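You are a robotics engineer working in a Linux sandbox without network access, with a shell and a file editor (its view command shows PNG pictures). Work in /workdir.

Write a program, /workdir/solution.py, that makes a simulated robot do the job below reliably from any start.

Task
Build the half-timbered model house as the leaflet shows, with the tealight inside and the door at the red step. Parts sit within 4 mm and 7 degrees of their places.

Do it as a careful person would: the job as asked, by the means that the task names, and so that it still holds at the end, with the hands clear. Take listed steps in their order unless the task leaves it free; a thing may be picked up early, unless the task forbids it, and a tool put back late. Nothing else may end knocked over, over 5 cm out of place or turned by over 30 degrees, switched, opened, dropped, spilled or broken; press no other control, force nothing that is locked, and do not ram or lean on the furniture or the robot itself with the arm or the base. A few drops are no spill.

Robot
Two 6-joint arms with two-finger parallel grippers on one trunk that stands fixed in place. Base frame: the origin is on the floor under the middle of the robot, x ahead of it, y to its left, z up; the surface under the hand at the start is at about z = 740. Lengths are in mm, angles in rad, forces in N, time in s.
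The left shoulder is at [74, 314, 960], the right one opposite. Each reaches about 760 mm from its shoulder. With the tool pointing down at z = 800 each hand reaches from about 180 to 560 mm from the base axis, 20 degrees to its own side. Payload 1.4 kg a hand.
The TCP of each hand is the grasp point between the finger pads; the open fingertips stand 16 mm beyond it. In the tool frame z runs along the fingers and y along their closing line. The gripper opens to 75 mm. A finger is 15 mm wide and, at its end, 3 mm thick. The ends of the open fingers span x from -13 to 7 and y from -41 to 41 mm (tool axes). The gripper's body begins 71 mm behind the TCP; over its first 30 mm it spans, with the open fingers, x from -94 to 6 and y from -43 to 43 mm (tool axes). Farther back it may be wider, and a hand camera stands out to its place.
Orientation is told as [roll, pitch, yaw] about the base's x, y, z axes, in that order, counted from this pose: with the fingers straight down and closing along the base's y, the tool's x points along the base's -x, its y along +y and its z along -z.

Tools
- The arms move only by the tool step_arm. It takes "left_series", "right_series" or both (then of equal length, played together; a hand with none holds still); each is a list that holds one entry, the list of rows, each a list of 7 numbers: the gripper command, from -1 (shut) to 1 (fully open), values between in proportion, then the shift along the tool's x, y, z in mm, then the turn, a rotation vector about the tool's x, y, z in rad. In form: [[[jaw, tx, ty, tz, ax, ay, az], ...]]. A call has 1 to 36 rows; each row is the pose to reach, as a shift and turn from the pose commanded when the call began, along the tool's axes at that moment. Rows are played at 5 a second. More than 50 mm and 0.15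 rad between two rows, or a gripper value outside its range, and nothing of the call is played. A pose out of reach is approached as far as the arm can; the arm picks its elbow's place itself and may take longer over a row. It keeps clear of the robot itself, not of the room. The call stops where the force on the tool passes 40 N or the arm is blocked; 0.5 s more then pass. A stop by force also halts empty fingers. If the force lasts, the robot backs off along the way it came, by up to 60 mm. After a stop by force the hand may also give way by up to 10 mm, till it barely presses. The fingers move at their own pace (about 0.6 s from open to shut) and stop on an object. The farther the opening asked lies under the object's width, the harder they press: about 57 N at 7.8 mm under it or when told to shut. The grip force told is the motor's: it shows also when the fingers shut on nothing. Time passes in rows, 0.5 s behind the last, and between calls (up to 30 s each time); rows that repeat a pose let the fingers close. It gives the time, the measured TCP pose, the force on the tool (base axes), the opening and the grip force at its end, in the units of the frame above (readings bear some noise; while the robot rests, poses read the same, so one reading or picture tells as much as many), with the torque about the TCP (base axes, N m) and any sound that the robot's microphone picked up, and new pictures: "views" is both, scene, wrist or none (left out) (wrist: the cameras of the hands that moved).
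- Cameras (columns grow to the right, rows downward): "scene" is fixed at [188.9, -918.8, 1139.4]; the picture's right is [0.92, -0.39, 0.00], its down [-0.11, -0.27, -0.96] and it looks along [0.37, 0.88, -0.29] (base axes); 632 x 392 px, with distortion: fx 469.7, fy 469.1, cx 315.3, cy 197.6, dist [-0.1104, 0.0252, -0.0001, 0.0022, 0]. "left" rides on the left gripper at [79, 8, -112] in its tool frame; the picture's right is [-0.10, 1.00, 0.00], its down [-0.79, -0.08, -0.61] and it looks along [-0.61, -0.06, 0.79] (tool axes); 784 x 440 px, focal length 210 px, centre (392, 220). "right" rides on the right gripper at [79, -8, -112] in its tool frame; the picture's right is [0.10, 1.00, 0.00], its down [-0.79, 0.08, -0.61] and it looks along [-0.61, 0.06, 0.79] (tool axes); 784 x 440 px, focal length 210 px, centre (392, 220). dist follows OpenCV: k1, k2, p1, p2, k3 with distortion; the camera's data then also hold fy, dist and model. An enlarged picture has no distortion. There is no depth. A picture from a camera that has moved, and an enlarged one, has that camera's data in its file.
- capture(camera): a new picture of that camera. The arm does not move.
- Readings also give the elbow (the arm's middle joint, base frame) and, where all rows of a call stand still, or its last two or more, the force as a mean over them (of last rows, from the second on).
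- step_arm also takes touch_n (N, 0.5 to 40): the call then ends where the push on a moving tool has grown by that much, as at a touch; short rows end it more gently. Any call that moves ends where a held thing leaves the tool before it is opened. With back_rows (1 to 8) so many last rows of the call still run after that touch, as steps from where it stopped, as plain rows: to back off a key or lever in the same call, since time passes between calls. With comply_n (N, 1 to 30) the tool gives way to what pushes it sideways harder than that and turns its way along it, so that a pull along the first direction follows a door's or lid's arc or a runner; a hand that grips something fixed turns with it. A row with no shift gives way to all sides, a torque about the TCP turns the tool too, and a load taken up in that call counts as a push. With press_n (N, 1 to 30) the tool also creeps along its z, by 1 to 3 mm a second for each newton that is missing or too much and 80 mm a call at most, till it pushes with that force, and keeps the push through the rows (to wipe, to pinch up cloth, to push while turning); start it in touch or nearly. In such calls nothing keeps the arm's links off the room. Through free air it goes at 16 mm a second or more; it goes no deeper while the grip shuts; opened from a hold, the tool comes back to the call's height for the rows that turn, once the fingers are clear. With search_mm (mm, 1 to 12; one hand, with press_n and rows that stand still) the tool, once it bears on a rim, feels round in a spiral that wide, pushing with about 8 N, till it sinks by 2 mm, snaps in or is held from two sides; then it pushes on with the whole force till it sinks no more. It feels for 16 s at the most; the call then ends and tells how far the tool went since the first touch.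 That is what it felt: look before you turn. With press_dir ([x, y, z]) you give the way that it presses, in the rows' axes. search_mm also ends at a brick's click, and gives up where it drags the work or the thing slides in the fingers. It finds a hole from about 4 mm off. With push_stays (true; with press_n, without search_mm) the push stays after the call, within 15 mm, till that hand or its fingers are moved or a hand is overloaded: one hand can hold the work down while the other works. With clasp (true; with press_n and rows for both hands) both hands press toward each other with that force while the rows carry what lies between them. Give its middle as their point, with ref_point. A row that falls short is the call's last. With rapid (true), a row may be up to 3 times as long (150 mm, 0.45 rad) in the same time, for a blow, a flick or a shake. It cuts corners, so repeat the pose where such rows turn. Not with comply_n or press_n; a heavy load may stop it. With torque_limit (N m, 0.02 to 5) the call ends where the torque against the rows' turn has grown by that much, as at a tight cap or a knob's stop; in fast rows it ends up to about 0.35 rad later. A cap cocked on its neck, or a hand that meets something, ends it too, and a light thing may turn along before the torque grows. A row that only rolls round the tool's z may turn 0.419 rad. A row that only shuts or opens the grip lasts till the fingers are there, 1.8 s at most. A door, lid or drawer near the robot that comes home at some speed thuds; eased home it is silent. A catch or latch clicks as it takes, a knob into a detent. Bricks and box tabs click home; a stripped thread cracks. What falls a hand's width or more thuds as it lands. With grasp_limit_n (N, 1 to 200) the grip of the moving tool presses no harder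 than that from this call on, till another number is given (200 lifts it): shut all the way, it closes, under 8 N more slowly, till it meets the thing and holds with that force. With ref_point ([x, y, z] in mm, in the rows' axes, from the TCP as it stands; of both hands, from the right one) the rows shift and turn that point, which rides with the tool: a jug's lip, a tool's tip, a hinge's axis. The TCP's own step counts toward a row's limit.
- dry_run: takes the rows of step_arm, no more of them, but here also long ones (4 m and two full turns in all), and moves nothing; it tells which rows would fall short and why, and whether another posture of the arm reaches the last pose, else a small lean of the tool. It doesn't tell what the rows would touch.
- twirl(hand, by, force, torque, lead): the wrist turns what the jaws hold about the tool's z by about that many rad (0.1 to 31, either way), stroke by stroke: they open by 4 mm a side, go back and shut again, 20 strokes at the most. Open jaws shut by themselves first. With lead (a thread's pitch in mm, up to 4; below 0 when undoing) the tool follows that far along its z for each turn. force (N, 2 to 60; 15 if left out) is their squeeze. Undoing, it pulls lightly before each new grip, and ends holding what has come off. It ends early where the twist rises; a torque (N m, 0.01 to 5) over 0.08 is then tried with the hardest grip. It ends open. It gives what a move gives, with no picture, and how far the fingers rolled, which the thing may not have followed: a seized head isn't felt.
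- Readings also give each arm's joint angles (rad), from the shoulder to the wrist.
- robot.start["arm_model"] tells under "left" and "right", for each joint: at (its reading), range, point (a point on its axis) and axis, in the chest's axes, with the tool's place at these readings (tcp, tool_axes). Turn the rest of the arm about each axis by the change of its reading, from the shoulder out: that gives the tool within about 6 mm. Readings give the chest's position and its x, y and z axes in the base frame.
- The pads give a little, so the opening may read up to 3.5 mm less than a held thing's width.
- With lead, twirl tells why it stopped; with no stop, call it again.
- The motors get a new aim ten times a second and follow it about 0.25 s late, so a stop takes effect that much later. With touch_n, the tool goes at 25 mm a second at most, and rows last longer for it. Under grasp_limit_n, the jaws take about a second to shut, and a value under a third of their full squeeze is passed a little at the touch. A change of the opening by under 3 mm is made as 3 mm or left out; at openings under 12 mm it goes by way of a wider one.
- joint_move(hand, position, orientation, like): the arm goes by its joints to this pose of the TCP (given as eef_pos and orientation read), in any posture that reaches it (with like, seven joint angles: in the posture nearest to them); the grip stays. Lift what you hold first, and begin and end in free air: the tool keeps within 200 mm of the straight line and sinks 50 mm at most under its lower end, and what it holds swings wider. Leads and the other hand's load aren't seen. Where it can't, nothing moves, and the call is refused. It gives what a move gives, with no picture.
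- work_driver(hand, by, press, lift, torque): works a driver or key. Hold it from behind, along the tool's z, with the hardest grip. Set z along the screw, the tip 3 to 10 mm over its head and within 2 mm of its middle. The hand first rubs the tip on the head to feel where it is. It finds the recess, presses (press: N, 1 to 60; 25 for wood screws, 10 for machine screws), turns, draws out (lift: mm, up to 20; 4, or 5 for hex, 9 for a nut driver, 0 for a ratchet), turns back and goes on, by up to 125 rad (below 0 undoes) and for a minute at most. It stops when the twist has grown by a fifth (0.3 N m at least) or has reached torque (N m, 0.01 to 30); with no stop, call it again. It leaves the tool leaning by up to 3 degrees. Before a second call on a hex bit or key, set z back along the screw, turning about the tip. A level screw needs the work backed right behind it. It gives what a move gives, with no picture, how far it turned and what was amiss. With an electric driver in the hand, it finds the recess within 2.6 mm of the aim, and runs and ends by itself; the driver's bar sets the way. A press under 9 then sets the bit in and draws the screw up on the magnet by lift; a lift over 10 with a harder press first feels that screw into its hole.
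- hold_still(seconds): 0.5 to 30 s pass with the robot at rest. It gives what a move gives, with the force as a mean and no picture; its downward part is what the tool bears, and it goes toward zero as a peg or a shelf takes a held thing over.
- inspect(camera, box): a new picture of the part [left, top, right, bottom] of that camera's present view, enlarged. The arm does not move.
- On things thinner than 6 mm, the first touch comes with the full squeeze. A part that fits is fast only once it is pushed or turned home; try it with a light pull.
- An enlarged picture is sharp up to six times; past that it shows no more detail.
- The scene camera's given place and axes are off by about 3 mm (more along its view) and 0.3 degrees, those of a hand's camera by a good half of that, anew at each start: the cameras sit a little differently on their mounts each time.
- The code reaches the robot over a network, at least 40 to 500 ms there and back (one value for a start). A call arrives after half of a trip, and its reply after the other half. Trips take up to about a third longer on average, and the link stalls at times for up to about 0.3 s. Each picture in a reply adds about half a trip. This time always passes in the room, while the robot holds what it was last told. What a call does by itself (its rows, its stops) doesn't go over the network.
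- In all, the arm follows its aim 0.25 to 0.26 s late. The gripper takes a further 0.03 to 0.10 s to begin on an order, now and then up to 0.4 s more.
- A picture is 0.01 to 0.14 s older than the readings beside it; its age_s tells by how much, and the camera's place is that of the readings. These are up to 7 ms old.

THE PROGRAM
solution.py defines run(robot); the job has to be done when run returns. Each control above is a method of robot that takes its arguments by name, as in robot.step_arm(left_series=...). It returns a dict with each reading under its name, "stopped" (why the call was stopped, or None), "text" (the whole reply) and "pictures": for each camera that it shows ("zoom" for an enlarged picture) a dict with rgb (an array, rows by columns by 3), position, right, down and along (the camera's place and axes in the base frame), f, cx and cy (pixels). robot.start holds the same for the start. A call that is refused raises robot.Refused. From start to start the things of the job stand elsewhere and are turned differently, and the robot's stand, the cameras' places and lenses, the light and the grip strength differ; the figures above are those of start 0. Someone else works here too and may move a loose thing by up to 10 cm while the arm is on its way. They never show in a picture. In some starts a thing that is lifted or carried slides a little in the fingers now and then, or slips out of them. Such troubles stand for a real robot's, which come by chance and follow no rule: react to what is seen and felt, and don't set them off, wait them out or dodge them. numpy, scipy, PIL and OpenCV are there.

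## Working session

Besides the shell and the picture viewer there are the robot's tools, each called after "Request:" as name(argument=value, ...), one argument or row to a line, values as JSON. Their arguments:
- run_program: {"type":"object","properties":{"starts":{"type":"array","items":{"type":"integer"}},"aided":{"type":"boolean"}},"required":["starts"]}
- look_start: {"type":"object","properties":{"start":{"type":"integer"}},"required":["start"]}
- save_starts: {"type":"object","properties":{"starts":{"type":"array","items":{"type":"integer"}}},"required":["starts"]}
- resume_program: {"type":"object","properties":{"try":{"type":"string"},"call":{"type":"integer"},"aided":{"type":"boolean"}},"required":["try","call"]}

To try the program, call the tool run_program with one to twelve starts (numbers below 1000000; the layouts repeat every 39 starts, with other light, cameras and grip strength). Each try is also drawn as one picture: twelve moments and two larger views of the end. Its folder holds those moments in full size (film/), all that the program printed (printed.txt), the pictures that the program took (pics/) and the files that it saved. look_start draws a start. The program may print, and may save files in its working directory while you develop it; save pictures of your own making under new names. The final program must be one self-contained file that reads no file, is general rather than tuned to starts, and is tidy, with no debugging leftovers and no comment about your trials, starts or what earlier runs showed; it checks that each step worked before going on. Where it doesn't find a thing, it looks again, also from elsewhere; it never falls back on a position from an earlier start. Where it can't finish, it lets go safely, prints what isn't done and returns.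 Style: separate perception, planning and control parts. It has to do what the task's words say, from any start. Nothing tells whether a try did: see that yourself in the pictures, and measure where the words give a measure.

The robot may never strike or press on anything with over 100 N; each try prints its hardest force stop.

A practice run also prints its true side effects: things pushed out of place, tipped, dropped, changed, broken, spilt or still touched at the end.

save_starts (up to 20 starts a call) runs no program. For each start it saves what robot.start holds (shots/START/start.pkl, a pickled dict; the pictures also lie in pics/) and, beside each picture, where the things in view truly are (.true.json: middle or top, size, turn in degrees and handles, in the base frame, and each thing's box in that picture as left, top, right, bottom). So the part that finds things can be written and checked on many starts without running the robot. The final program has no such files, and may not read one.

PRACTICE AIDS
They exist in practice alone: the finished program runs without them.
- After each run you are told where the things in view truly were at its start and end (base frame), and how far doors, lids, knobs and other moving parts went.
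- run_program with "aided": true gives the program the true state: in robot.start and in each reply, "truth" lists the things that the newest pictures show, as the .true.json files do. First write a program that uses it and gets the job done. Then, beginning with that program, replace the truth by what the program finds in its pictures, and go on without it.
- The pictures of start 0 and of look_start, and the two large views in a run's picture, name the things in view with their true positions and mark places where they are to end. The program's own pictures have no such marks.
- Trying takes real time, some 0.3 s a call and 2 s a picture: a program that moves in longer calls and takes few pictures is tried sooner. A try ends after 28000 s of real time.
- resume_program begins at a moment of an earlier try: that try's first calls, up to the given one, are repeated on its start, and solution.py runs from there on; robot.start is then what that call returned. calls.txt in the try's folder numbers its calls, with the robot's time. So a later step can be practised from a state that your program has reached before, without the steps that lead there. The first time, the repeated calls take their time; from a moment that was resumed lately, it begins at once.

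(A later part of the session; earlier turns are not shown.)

View /workdir/v/m1.png

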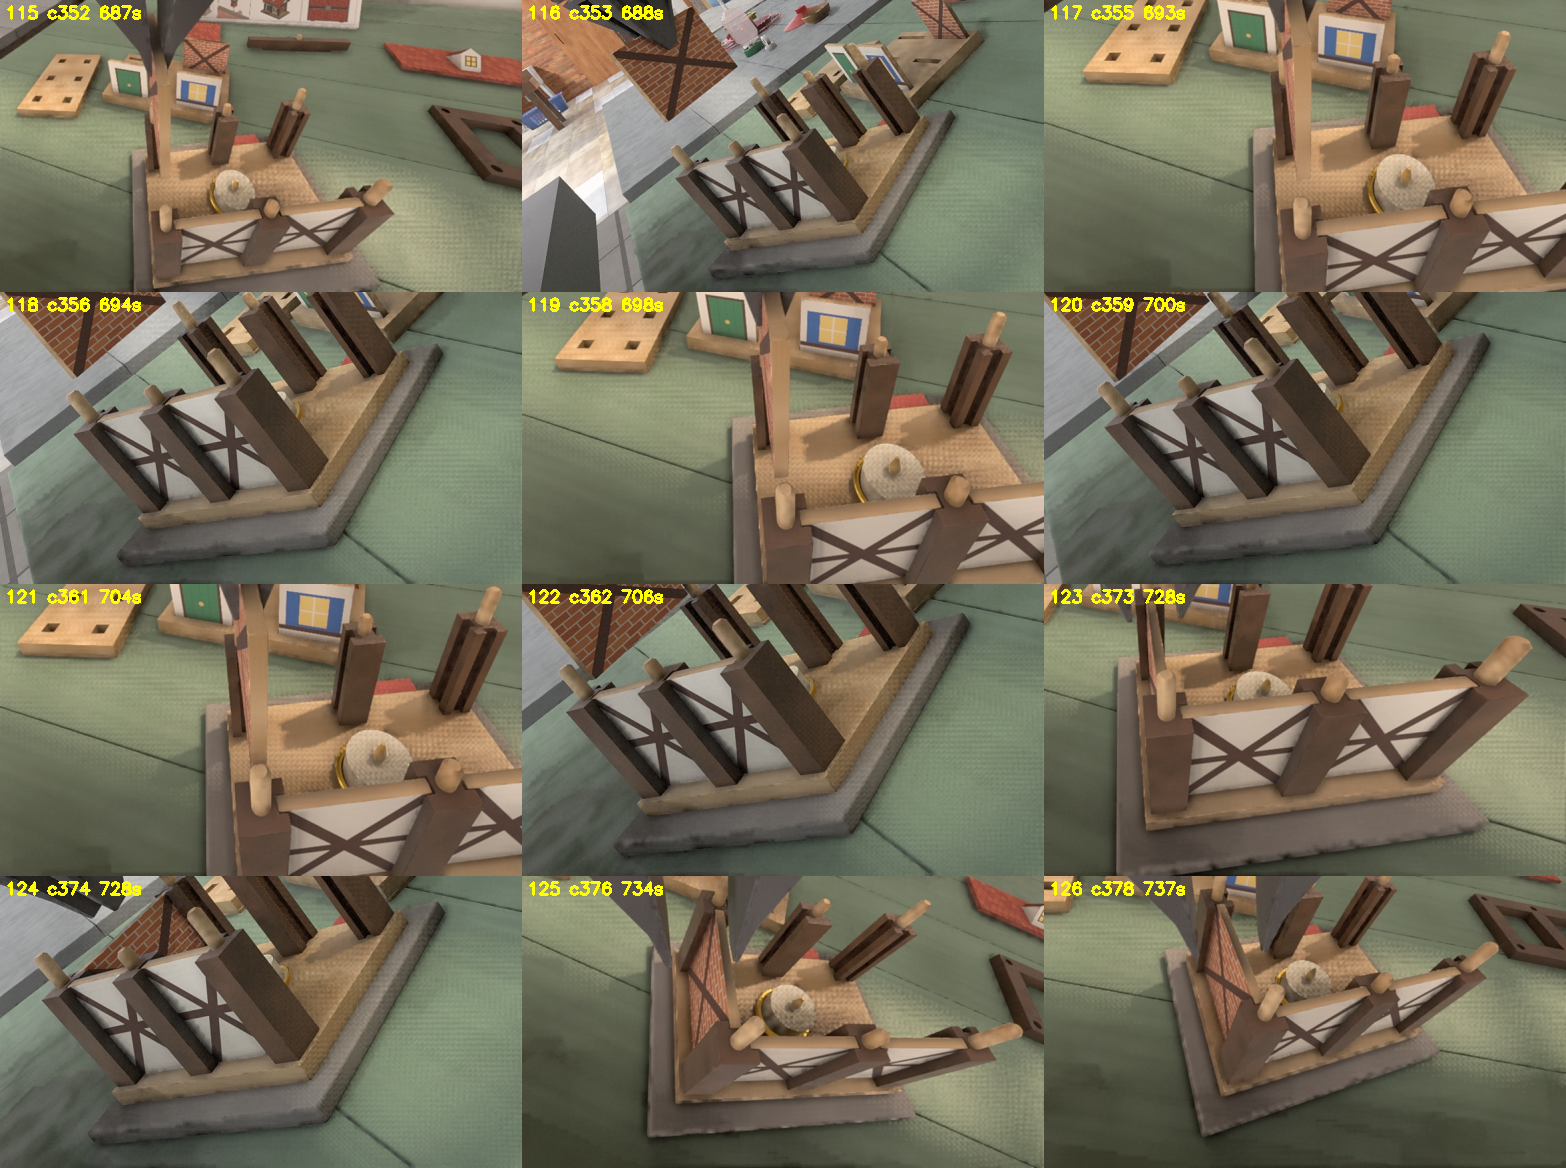

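View /workdir/v/m2.png

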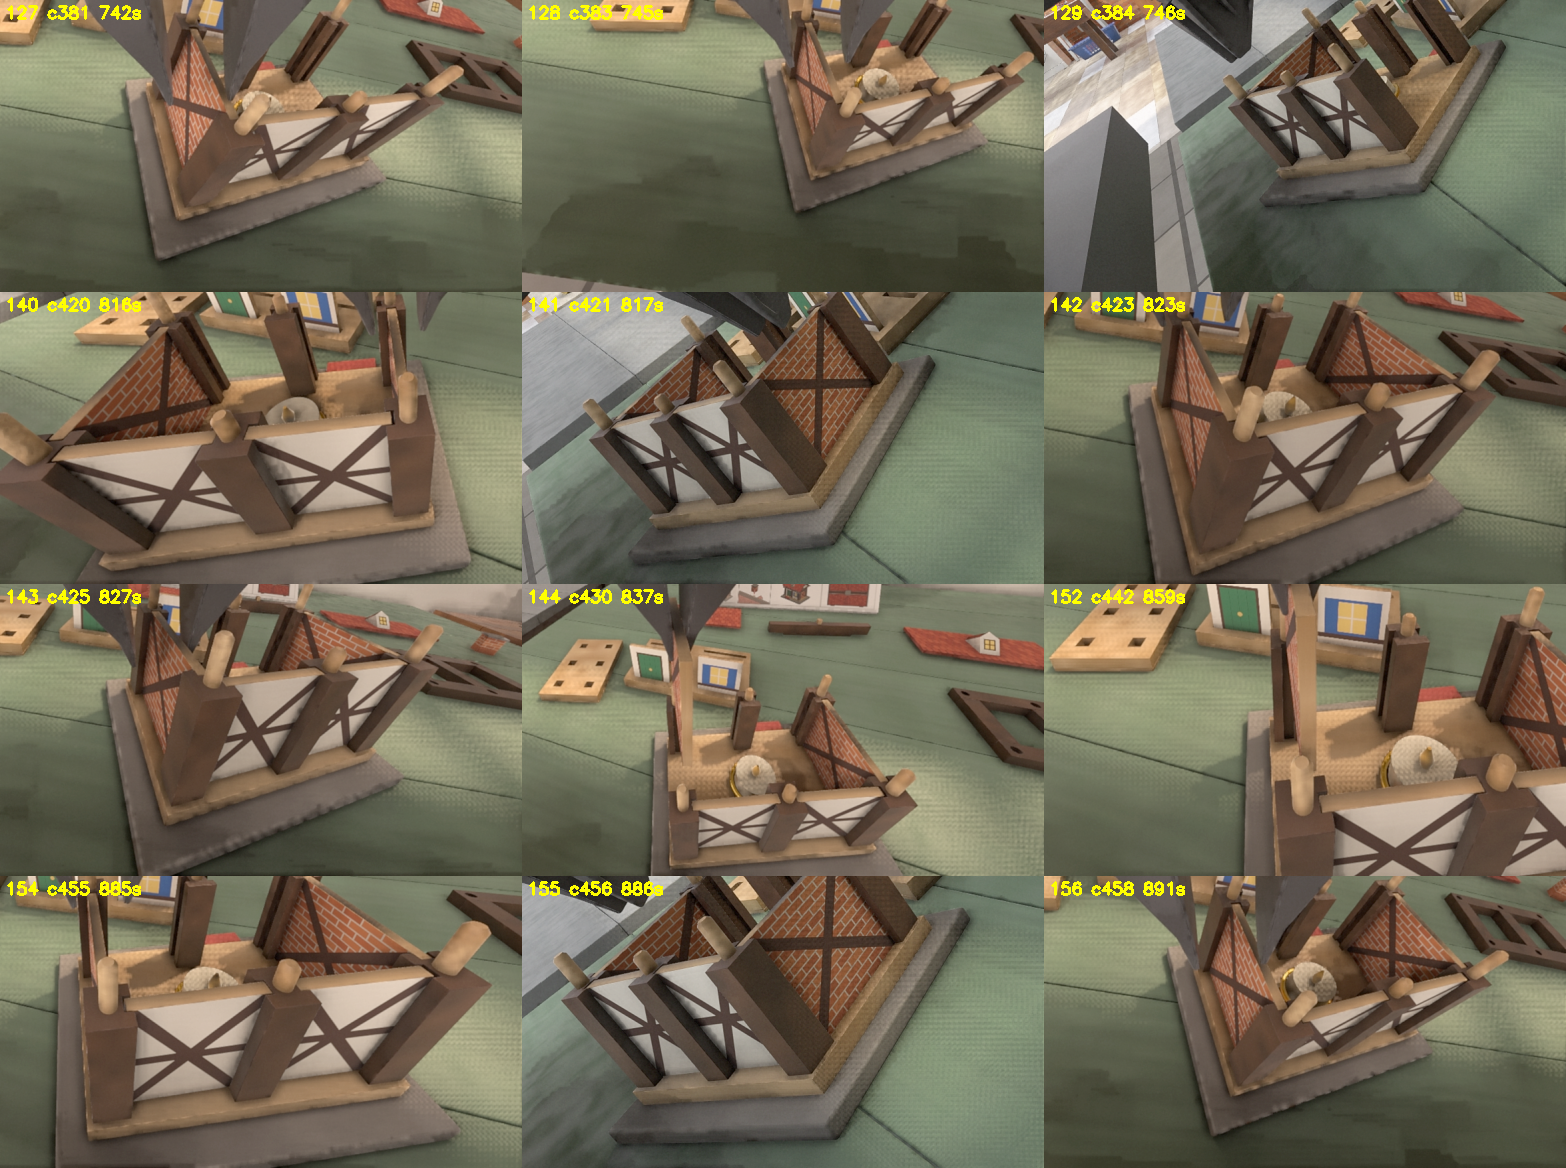

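```bash
cd /workdir && cat src/57_site.py | sed -n 60,124p; cat dev/state.py; cat dev/hook.py | head -120
```

```text
    loose = planner.loose_parts()
    options = []
    for free_cost, _, way in best_sites(planner, plinth, shoves, loose):
        in_the_way = [thing for thing in loose
                      if clearance([(PLINTH.hull, np.eye(4))], way[1:], [Body(thing.kind.hull, thing.pose)]) < NEAR] if len(way) > 1 else []
        if in_the_way:
            options.append((free_cost + CLEARING_COST * len(in_the_way), in_the_way, way))
    for free_cost, in_the_way, way in sorted(options, key=lambda option: option[0])[:3]:
        kept_free = [Body(PLINTH.hull, place) for place in way] + [Body(HOUSE_ROOM, way[-1])]
        transfer = free_cost < cost and planner.clearing(in_the_way[0], kept_free)
        if transfer:
            return transfer, way[-1]
    return shove, sweep[-1]


def viewpoint(room, cover, target, distance, elevation, rng, penalty):
    """Joint angles from which the hand's camera has a view of a point; the penalty judges joints and camera places."""
    hand, count = room.hand, 5000
    distances = distance * rng.uniform(0.8, 1.3, count)
    elevations = np.clip(elevation + rng.normal(0, 0.2, count), 0.25, 1.5)
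    aside = rng.uniform((-0.6, 0.3), (0.6, 0.55), (count, 2))  # of the point in the picture, away from the fingers
    toward = rot_z(rng.uniform(-np.pi, np.pi, count)) @ rot_y(np.pi / 2 + elevations)
    turns = toward @ rot_z(np.pi / 2 + rng.normal(0, 0.7, count)) @ rot_y(aside[:, 0]) @ rot_x(-aside[:, 1])
    cameras = target - toward[:, :, 2] * distances[:, None]
    q = joints_for(pose(cameras, turns) @ inverse(hand.camera.place), hand.side)
    costs = 3 * np.log(distances / distance) ** 2 + 3 * (elevations - elevation) ** 2 + 0.3 * (q[:, 4] - np.pi / 2) ** 2
    near = joint_room(q) > 0.2
    q, costs = q[near], costs[near]
    costs += np.linalg.norm((q - hand.joints) * JOINT_WEIGHTS, axis=1) / 1500 + penalty(q, cameras[near])
    best = np.argsort(costs)[:250]
    best = best[room.headroom(q[best], cover) > 25] if len(best) else best
    return q[best[0]] if len(best) else None


def waiting_joints(room, house, rng):
    """A posture out of the other arm's way, with the house in view."""
    side = room.hand.side

    def in_the_way(q, _):
        points, _, tools = chain(q, side)
        spots = np.concatenate([points[:, 2:5], apply(tools, HAND_CORNERS), tools[:, None, :3, 3]], 1)
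        return np.maximum(300 + side * spots[..., 1].T, 0).max(0) / 30 + np.maximum(tools[:, 0, 3] - 380, 0) / 100

    return viewpoint(room, cover_of(hand_bodies(FULL_OPENING)), apply(house, (0, 0, 125)), 450, 30 * DEG, rng, in_the_way)


def watching_joints(room, points, face, screens, rng):
    """A posture with a view of some points, along a given line and past some bodies.

    None if the present one will do, or there is none.
    """
    hand, spot = room.hand, points.mean(0)

    def poorness(_, cameras):
        hidden = [np.any([body.shape.cast(apply(body.back, point), (cameras - point) @ body.place[:3, :3])[0] < 1
                          for body in screens], 0) for point in points]
        crossing = np.maximum(hand.side * (cameras[:, 1] - spot[1]) + 100, 0)
        return 8 * np.maximum(0.55 - np.abs(unit(spot - cameras) @ face), 0) + 4 * np.mean(hidden, 0) + crossing / 150

    across, down, along = apply(inverse(hand.camera.pose), spot)
    present = poorness(None, hand.camera.pose[None, :3, 3])[0] if abs(across) < 1.5 * along and 0.1 < -down / along < 0.9 else np.inf
    joints = None if present < 1.6 else viewpoint(room, cover_of(hand_bodies(FULL_OPENING)), spot, 420, 30 * DEG, rng, poorness)
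    if joints is None or poorness(None, (forward(joints, hand.side) @ hand.camera.place)[None, :3, 3])[0] > present - 0.5:
        return None
    return joints
exec(open('/workdir/dev/snap.py').read().split("if __name__")[0])
def state(d,n=None):
    """planner as it was before the step at call n (None: the last)"""
    fs=sorted(glob.glob(f'/workdir/{d}/state/*.pkl')); f=fs[-1] if n is None else f'/workdir/{d}/state/{n:04d}.pkl'
    W,_,waiting,arms,cams=U(open(f,'rb')).load(); G=next(g for x in fs[::-1] if x<=f and (g:=U(open(x,'rb')).load()[1])); G.outlooks=[]
    PL=Planner(W); PL.ground=G; PL.waiting=waiting; return W,PL
def fp(p): return '(%.0f,%.0f,%.0f y%.0f)'%(*p[:3,3],yaw_of(p)/DEG)
def why(PL,t,goals):
    for tk in PL.takings(t):
        ok=np.flatnonzero(np.isfinite(tk.costs)); good=[k for k in ok[:80] if np.isfinite(tk.check(k).cost)]
        print(t.kind.name,fp(t.pose),tk.room.hand.name,'rough',len(ok),'approach',sum(np.isfinite(x.approach.cost) for x in tk.checked.values()),'good',[(int(k),round(tk.costs[k],1)) for k in good][:8])
        for g in goals:
            S=Settings(tk.room,t.kind,g); ok=np.argwhere(np.isfinite(S.costs))[:80]; good=[(int(k),round(S.costs[u,k],1)) for u,k in ok if np.isfinite(S.check(u,k).cost)]
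            print('   set',fp(g.pose),'rough',len(ok),'entry',sum(np.isfinite(x.entry.cost) for x in S.checked.values()),good[:8])
def goals_of(W,kind): return [Goal(W.things[0],pl,kind.depth,True) for st in LEAFLET for k,pl in st if k is kind]
# ---------------- development only: logging ----------------
import pickle as _pickle, time as _time, traceback as _tb, os as _os, builtins as _bi
class _P(_pickle.Pickler):
    def persistent_id(s,o): return o.name if isinstance(o,Kind) else '#'+o.__name__ if isinstance(o,type) and o.__module__==Kind.__module__ else None
class _Dev: t=0.0; n=0; pics=0; calls=[]; builder=None; out=None; snap=True; truth=None; said=[]
def _tr(*a):
    _Dev.out.write(f'{_Dev.t:6.1f} c{_Dev.n:<4d}'+' '.join(str(x) for x in a)+'\n'); _Dev.out.flush()
def print(*a): _tr('PRINT',*a); _Dev.said.append(f'{_Dev.t:.0f}s '+' '.join(map(str,a)))
def _v(x,d=1): return '['+' '.join(f'{a:.{d}f}' for a in x)+']'
def _tw(T): t=pose_twist(T); return _v(t[:3])+_v(t[3:]/DEG)
def _f(p): return '(%.0f,%.0f,%.0f y%.0f)'%(*p[:3,3],yaw_of(p)/DEG)
class _Proxy:
    def __init__(s,r): s._r=r; s.start=r.start; s.Refused=r.Refused
    def __getattr__(s,name):
        def call(**k):
            try: r=getattr(s._r,name)(**k)
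            except s.Refused as e: _tr('REFUSED',name,e); raise
            _Dev.n+=1; _Dev.t=r.get('time_s',_Dev.t)
            if r.get('truth'): _Dev.truth=r['truth']
            if r.get('stopped'): _tr('STOPPED',r['stopped'])
            snd=[l for l in r.get('text','').split('\n') if 'sound' in l.lower() or 'heard' in l.lower()]
            if snd: _tr('SOUND',snd)
            if name=='inspect': _Dev.last=r['pictures']['zoom']
            _Dev.calls.append(dict(n=_Dev.n,name=name,args=k,reply={a:b for a,b in r.items() if a!='pictures'}))
            return r
        return call
def _wrap(cls,name,before=None,after=None):
    f=getattr(cls,name)
    def g(*a,**k):
        if before: before(*a,**k)
        r=f(*a,**k)
        if after: after(r,*a,**k)
        return r
    setattr(cls,name,g)
def _snap(v,c,box):
    _Dev.pics+=1
    if _Dev.snap:
        _os.makedirs('snap',exist_ok=True); d=dict(_Dev.last); d['rgb']=cv2.imencode('.png',d['rgb'],[cv2.IMWRITE_PNG_COMPRESSION,1])[1]
        with open(f'snap/{_Dev.n:04d}.pkl','wb') as f: _P(f).dump((c.world,c.hand.name,d,_Dev.truth))
    _tr('  view',c.hand.name,f'zoom {v.picture.f/210:.1f}')
_wrap(Camera,'view',after=_snap)
_wrap(Arm,'send',after=lambda r,a,*x,**k:_Dev.calls[-1].update(side=a.hand.name,command=joints_for(a.command,a.hand.side),read=a.hand.read_joints,true=a.hand.joints,sag=a.support))
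def _fit(fit,s,v,t,cov=None,alone=False):
    if _Dev.job.planner.ground is not None:
        _tr(f'    fit {t.kind.name} q{fit.quality:.2f} n{fit.count}',_tw(inverse(t.pose)@v.hand.camera.pose@fit.place),'' if cov is None else 'wide','alone'*alone)
_wrap(Sight,'fit',after=_fit)
_wrap(World,'odds_of_move',after=lambda r,w,t,*a:r>30 and _tr(f'    ODDS {t.kind.name} {r:.0f}'))
_wrap(Arm,'settle',after=lambda r,a,tool,point=(0,0,0),*x,**k:_tr('  settle miss',_v(apply(a.hand.pose,point)-apply(tool,point)),_v(rot_log(a.hand.pose[:3,:3]@tool[:3,:3].T)/DEG),'sag',_v(a.support)))
def _pressed(r,a,tools,force,point=(0,0,0)):
    rep=_Dev.calls[-1]['reply']; _Dev.calls[-1]['press']=force
    if not _Dev.job.crew.held(a.hand): _tr('  push',_v(force[-1]),'miss',_v(apply(a.hand.pose,point)-apply(tools[-1],point)),_v(rot_log(a.hand.pose[:3,:3]@tools[-1][:3,:3].T)/DEG,0),'F',rep[a.hand.name+'_force'])
_wrap(Arm,'press',after=_pressed)
_wrap(Insertion,'lower',after=lambda r,i,h,f=0:_tr('  press',len(h),f'to {h[-1]:.1f} f{f}',_tw(i.offset),'aim',_v(i.aside[:2]),_v(i.trim[:2]),'w',i.arm.hand.opening))
_wrap(Arm,'set_jaw',after=lambda r,a,o,**k:_tr('  jaw',f'{o:.0f} ->',a.hand.opening,'grip',_Dev.calls[-1]['reply'].get(a.hand.name+'_grasp_force')))
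_wrap(Arm,'glide',after=lambda r,a,*t,**k:_tr('  glide miss',_v(a.hand.pose[:3,3]-t[-1][:3,3]),'w',a.hand.opening))
_wrap(Arm,'travel',after=lambda r,a,c,*x,**k:_tr('  travel',a.hand.name,len(c),_v(a.hand.pose[:3,3],0),'w',a.hand.opening))
_wrap(Room,'route',after=lambda r,*a:r[1]>0 and _tr('  ROUTE DIP %.0f'%r[1]))
_wrap(Job,'__init__',after=lambda r,b,robot:setattr(_Dev,'job',b))
def _dump(name):
    j=_Dev.job; g=j.planner.ground; o,g.outlooks=g.outlooks,[]
    with open(name,'wb') as f: _P(f).dump((j.world,g))
    g.outlooks=o
def _surveyed(r,b):
    _tr('SURVEY',*[t.kind.name[:6]+_f(t.pose) for t in b.world.things if t.support is None]); _dump('world.pkl')
_wrap(Lookout,'survey',after=_surveyed)
_wrap(Lookout,'search',before=lambda l,t,*a:_tr('SEARCH',t.kind.name,_f(t.pose)),after=lambda r,l,t,*a:_tr('FOUND',t.kind.name,_f(t.pose),'up',_v(t.pose[2,:3])))
def _sh(b,s): _Dev.meant=s.thing.pose@s.path[-1]; _tr('SHOVE',s.thing.kind.name,s.hand.name,_f(s.thing.pose),'->',_f(_Dev.meant),f'lean {np.arccos(-s.tools[0][2,2])/DEG:.0f}')
_wrap(Builder,'shove',before=_sh,after=lambda r,b,s:_tr('SHOVED',_f(s.thing.pose),'off',_v((s.thing.pose-_Dev.meant)[:2,3],0),'%.0f'%(yaw_of(inverse(_Dev.meant)@s.thing.pose)/DEG)))
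_wrap(Builder,'take',before=lambda b,t,k:_tr('TAKE',t.kind.name,k.hand.name,_f(t.pose),f'cost {k.cost:.1f} lean {np.arccos(-(t.pose@k.station)[2,2])/DEG:.0f} slack {gap(k.grip,k.station)[1]/DEG:.0f}','grip',_v(apply(k.grip,(0,0,PAD))),f'cpu {_time.process_time():.0f}'))
_wrap(Builder,'pass_on',before=lambda b,t,k:_tr('TAKE OVER',t.kind.name,k.hand.name,_f(k.held_out),f'cost {k.cost:.1f}','grip',_v(apply(k.grip,(0,0,PAD)))))
_wrap(Builder,'set_down',before=lambda b,t,s:_tr('SET',t.kind.name,_f(s.goal.pose),f'cost {s.cost:.1f} lean {np.arccos(-(s.goal.pose@inverse(t.place))[2,2])/DEG:.0f}','' if s.goal.final else 'REST'),after=lambda r,b,t,s:_tr('DONE',t.kind.name,_tw(inverse(s.goal.pose)@t.pose)))
_wrap(Lookout,'sight_work',after=lambda r,b,h,t,g,*a:_tr('  work',_tw(inverse(b.world.seat_pose(t.kind,g))@t.pose),'seat',_v((inverse(g.pose)@b.world.seat_pose(t.kind,g))[:2,3]),'sd',_v(np.sqrt(np.diag(b.world.doubt(t,g.support)))*[1,1,1,57,57,57],2)))
def _state(j,*a):
    """the state before each move, for resume_program"""
    _os.makedirs('state',exist_ok=True); g=j.planner.ground; o,g.outlooks=g.outlooks,[]
    arms={h.name:{k:v for k,v in vars(a).items() if k not in('robot','world','hand')} for h,a in j.crew.arms.items()}
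    cams={h.name:(c.mount,c.full.f,c.full.centre,c.full.size) for h,c in j.crew.cameras.items()}
    with open(f'state/{_Dev.n:04d}.pkl','wb') as f: _P(f).dump((j.world,g if _Dev.ground_saved!=len(o) else None,j.planner.waiting,arms,cams))
    _Dev.ground_saved=len(o); g.outlooks=o
_Dev.ground_saved=False
_wrap(Job,'attempt',before=_state)
_run=run
def run(robot):
    _Dev.out=open('trace.txt','w')
    try: _run(_Proxy(robot))
    except Exception: _tr(_tb.format_exc()); _Dev.said.append(_tb.format_exc()[-400:])
    finally:
        _pickle.dump(_Dev.calls,open('calls.pkl','wb'))
        _tr('END'); _bi.print(f'built {sum(t.built for t in _Dev.job.world.things)} t {_Dev.t:.0f} pics {_Dev.pics} cpu {_time.process_time():.0f}',' | '.join(_Dev.said).replace('Setback: the ','')[-330:])
```

```bash
cd /workdir && cat src/40_world.py; nproc; ls runs/027_start2*/ -d; ls runs/029_start207 | head
```

```text
# ======================================================================
# Perception: one Kalman filter over the arms' errors and the poses of all things
# ======================================================================

OFFSET_ERROR = np.array([1.5, 3.5, 4.0, 3.0, 2.0, 1.5]) * DEG  # of each joint's reading
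FLEX_ERROR = np.array([0.0, 2.0, 2.0, 2.0, 2.0, 0.0]) * DEG  # under the hand's weight
PLAY_ERROR = np.array([0.2, 0.12, 0.12, 0.12, 0.25, 0.25]) * DEG
ON_TABLE = spread(150, 150, 0.3, 0.1 * DEG, 0.1 * DEG, 1.0)
FALLEN = spread(150, 150, 3.0, 6 * DEG, 6 * DEG, 1.0)


def stands_on_table(kind, place):
    return place[2, 2] > 0.999 and abs(place[2, 3] - TABLE_Z - kind.stand) < 2


def lying_doubt(kind, place):
    """The doubt about a thing that lies somewhere, in its own axes."""
    axes = adjoint(pose(kind.shape.middle, place[:3, :3].T))
    return axes @ (ON_TABLE if stands_on_table(kind, place) else FALLEN) @ axes.T


class Node:
    """A frame with an uncertain pose on its support: the room (None), a hand or a thing."""

    def __init__(self, support, place, slot):
        self.support, self.place, self.slot = support, place, slot

    @property
    def pose(self):
        return self.place if self.support is None else self.support.pose @ self.place

    def jacobian(self, size):
        """How the filter's states move the frame, as twists in the base frame."""
        out = np.zeros((6, size)) if self.support is None else self.support.jacobian(size)
        out[:, self.slot] += adjoint(self.pose)
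        return out

    def correct(self, change):
        self.place = self.place @ twist_pose(change[self.slot])


class Thing(Node):
    def __init__(self, kind, support, place, slot):
        super().__init__(support, place, slot)
        self.kind, self.seat = kind, None  # its goal, once it is built in
        self.futile = set()  # the shoves that hardly moved it
        self.haunts = []  # the seats that it was last taken from and bound for
        self.fumbles = 0  # the tries to set it down since it was taken

    @property
    def built(self):
        return self.seat is not None

    @property
    def known(self):
        return self.pose[2, 3] > 0


class Hand:
    """An arm's readings, and its offsets, flex and play, which lead from them to the truth."""

    def __init__(self, name, slot):
        self.name, self.side, self.slot = name, 1 if name == "right" else -1, slot
        self.errors = np.zeros(18)
        self.support = self.camera = self.tint = None
        self.read_joints, self.opening = np.zeros(6), FULL_OPENING
        self.snags = []  # the tool's poses at which a step went wrong

    def loads(self, q):
        """The lever that the hand's weight has on each joint, in 300 mm."""
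        points, axes, tool = chain(q, self.side)
        arms = apply(tool, (-44, 0, -110))[..., None, :] - points
        return (arms[..., 0] * axes[..., 1] - arms[..., 1] * axes[..., 0]) / 300

    def effects(self, q):
        """The joint errors that each state causes in this posture."""
        return np.hstack([np.eye(6), np.diag(self.loads(q)), np.eye(6)])

    def error_at(self, q):
        return self.errors[:6] + self.loads(q) * self.errors[6:12] + self.errors[12:]

    def reading_for(self, q):
        """What the joints read when they truly stand at these angles."""
        return q - self.error_at(q - self.error_at(q))

    def update(self):
        self.joints = self.read_joints + self.error_at(self.read_joints)
        self.pose = forward(self.joints, self.side)

    def jacobian(self, size):
        points, axes, _ = chain(self.joints, self.side)
        out = np.zeros((6, size))
        out[:, self.slot] = np.vstack([np.cross(points, axes).T, axes.T]) @ self.effects(self.read_joints)
        return out

    def correct(self, change):
        self.errors = self.errors + change[self.slot]
        self.update()


class World:
    def __init__(self):
        self.covariance = np.zeros((0, 0))
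        self.nodes, self.things, self.hands = [], [], []

    def new_slot(self, covariance):
        size = len(self.covariance)
        self.covariance = np.pad(self.covariance, (0, len(covariance)))
        self.covariance[size:, size:] = covariance
        return slice(size, size + len(covariance))

    def add_hand(self, name):
        hand = Hand(name, None)
        covariance = spread(OFFSET_ERROR, FLEX_ERROR, PLAY_ERROR)
        # The tool is turned by degrees, but displaced by some millimetres only.
        for q in (np.array([0.3, 0.4, 1.4, 1.3, 1.57, 0.0]), np.array([0.0, 0.9, 1.1, 0.7, 1.57, 0.0])):
            shift = tool_jacobian(q, hand.side)[:3] @ hand.effects(q)
            spreading = covariance @ shift.T
            covariance -= spreading @ np.linalg.solve(shift @ spreading + 7.0 ** 2 * np.eye(3), spreading.T)
        hand.slot = self.new_slot(covariance)
        self.nodes.append(hand)
        self.hands.append(hand)
        return hand

    def add_camera(self, support, place, covariance):
        self.nodes.append(Node(support, place, self.new_slot(covariance)))
        return self.nodes[-1]

    def add_thing(self, kind, support, place, covariance):
        self.things.append(Thing(kind, support, place, self.new_slot(covariance)))
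        self.nodes.append(self.things[-1])
        return self.things[-1]

    def take_readings(self, hand, joints, opening):
        """After a move, the play in the joints is in part a new one."""
        travel = np.abs(joints - hand.read_joints)
        if travel.max() > 1e-4:
            kept = np.exp(-travel / 0.5 - 0.15 * np.minimum(travel / 0.004, 1))
            play = np.arange(hand.slot.stop - 6, hand.slot.stop)
            self.covariance[play] *= kept[:, None]
            self.covariance[:, play] *= kept
            self.covariance[play, play] += (1 - kept ** 2) * PLAY_ERROR ** 2
            hand.errors[-6:] *= kept
        hand.read_joints, hand.opening = joints, opening
        hand.update()

    def relative_jacobian(self, node, other):
        """How the states move a frame against another, as twists in the frame itself."""
        size = len(self.covariance)
        return adjoint(inverse(node.pose)) @ (node.jacobian(size) - (0 if other is None else other.jacobian(size)))

    def doubt(self, node, other):
        jacobian = self.relative_jacobian(node, other)
        return jacobian @ self.covariance @ jacobian.T

    def loosen(self, node, covariance):
        self.covariance[node.slot, node.slot] += covariance

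    def reset(self, node, support, place, covariance):
        """Forgets what was known of a pose."""
        node.support, node.place = support, place
        self.covariance[node.slot] = self.covariance[:, node.slot] = 0
        self.loosen(node, covariance)

    def hand_over(self, node, support):
        """Lets a thing ride on another support from now on, where it is."""
        change = np.eye(len(self.covariance))
        change[node.slot] = self.relative_jacobian(node, support)
        node.place = node.pose if support is None else inverse(support.pose) @ node.pose
        node.support = support
        self.covariance = change @ self.covariance @ change.T

    def absorb(self, node, other, place, information, pull=None):
        """Takes in a measurement of a frame's pose in another frame."""
        pull = np.zeros(6) if pull is None else pull
        applied = np.zeros(len(self.covariance))
        for _ in range(4):
            jacobian = self.relative_jacobian(node, other)
            believed = node.pose if other is None else inverse(other.pose) @ node.pose
            miss = pose_twist(inverse(believed) @ place) + jacobian @ applied
            spreading = self.covariance @ jacobian.T
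            gain = spreading @ np.linalg.inv(np.eye(6) + information @ jacobian @ spreading)
            change = gain @ (information @ miss + pull) - applied
            for each in self.nodes:
                each.correct(change)
            applied += change
            if np.abs(jacobian @ change * [1, 1, 1, 100, 100, 100]).max() < 1.5:
                break
        self.covariance -= gain @ information @ spreading.T
        self.covariance = (self.covariance + self.covariance.T) / 2

    def absorb_fit(self, thing, camera, fit):
        self.absorb(thing, camera, fit.place, *fit.softened)

    def rest_on_table(self, thing):
        """Takes in that a thing touches the table, if its lowest corner seems to lie near it or under it."""
        up, corners = thing.pose[2, :3], thing.kind.hull.corners
        lowest = corners[(corners @ up).argmin()]
        height = apply(thing.pose, lowest)[2] - TABLE_Z
        if height < 6:
            row = np.r_[up, np.cross(lowest, up)] / 0.7
            self.absorb(thing, None, shifted(thing.pose, -height * UP), np.outer(row, row))

    def odds_of_move(self, thing, camera, fit, leeway):
        """How much likelier a fit is if the thing has moved within some leeway, as a logarithm."""
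        information, pull = fit.softened
        told = information @ pose_twist(inverse(thing.pose) @ camera.pose @ fit.place) + pull

        def evidence(doubt):
            gain = np.eye(6) + information @ doubt
            return (told @ doubt @ np.linalg.solve(gain, told) - np.log(np.linalg.det(gain))) / 2

        return evidence(self.doubt(thing, camera) + leeway) - evidence(self.doubt(thing, camera))

    def other(self, hand):
        return self.hands[1 - self.hands.index(hand)]

    def riders(self, support):
        return [thing for thing in self.things if thing.support is support]

    def carriers(self, kind):
        """The built parts on which a kind of part comes to rest."""
        return [thing for thing in self.things if thing.built and kind in CARRIERS and thing.kind is CARRIERS[kind][0]]

    def seat_pose(self, kind, goal):
        """Where a part's goal lies, given how the parts that carry it really stand."""
        carriers = self.carriers(kind) if goal.final else []
        if not carriers:
            return goal.pose
        meant, found = (np.vstack([apply(place, CARRIERS[kind][1]) for place in places])[:, :2] @ (1, 1j)
                        for places in zip(*((each.seat.place, each.place) for each in carriers)))
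        turn = np.angle(np.vdot(meant - meant.mean(), found - found.mean()))
        shift = found.mean() - np.exp(1j * turn) * meant.mean()
        return goal.support.pose @ flat_pose(shift.real, shift.imag, 0, turn) @ goal.place


def group_of(thing, riders):
    return Group([(thing.kind.shape, np.eye(4))] + [(rider.kind.shape, rider.place) for rider in riders])
2
runs/027_start201/
runs/027_start202/
runs/027_start204/
runs/027_start206/
runs/027_start209/
runs/027_start211/
runs/027_start212/
runs/027_start216/
runs/027_start218/
calls.pkl
calls.txt
film
film.png
pics
printed.txt
snap
solution.py
state
trace.txt
```

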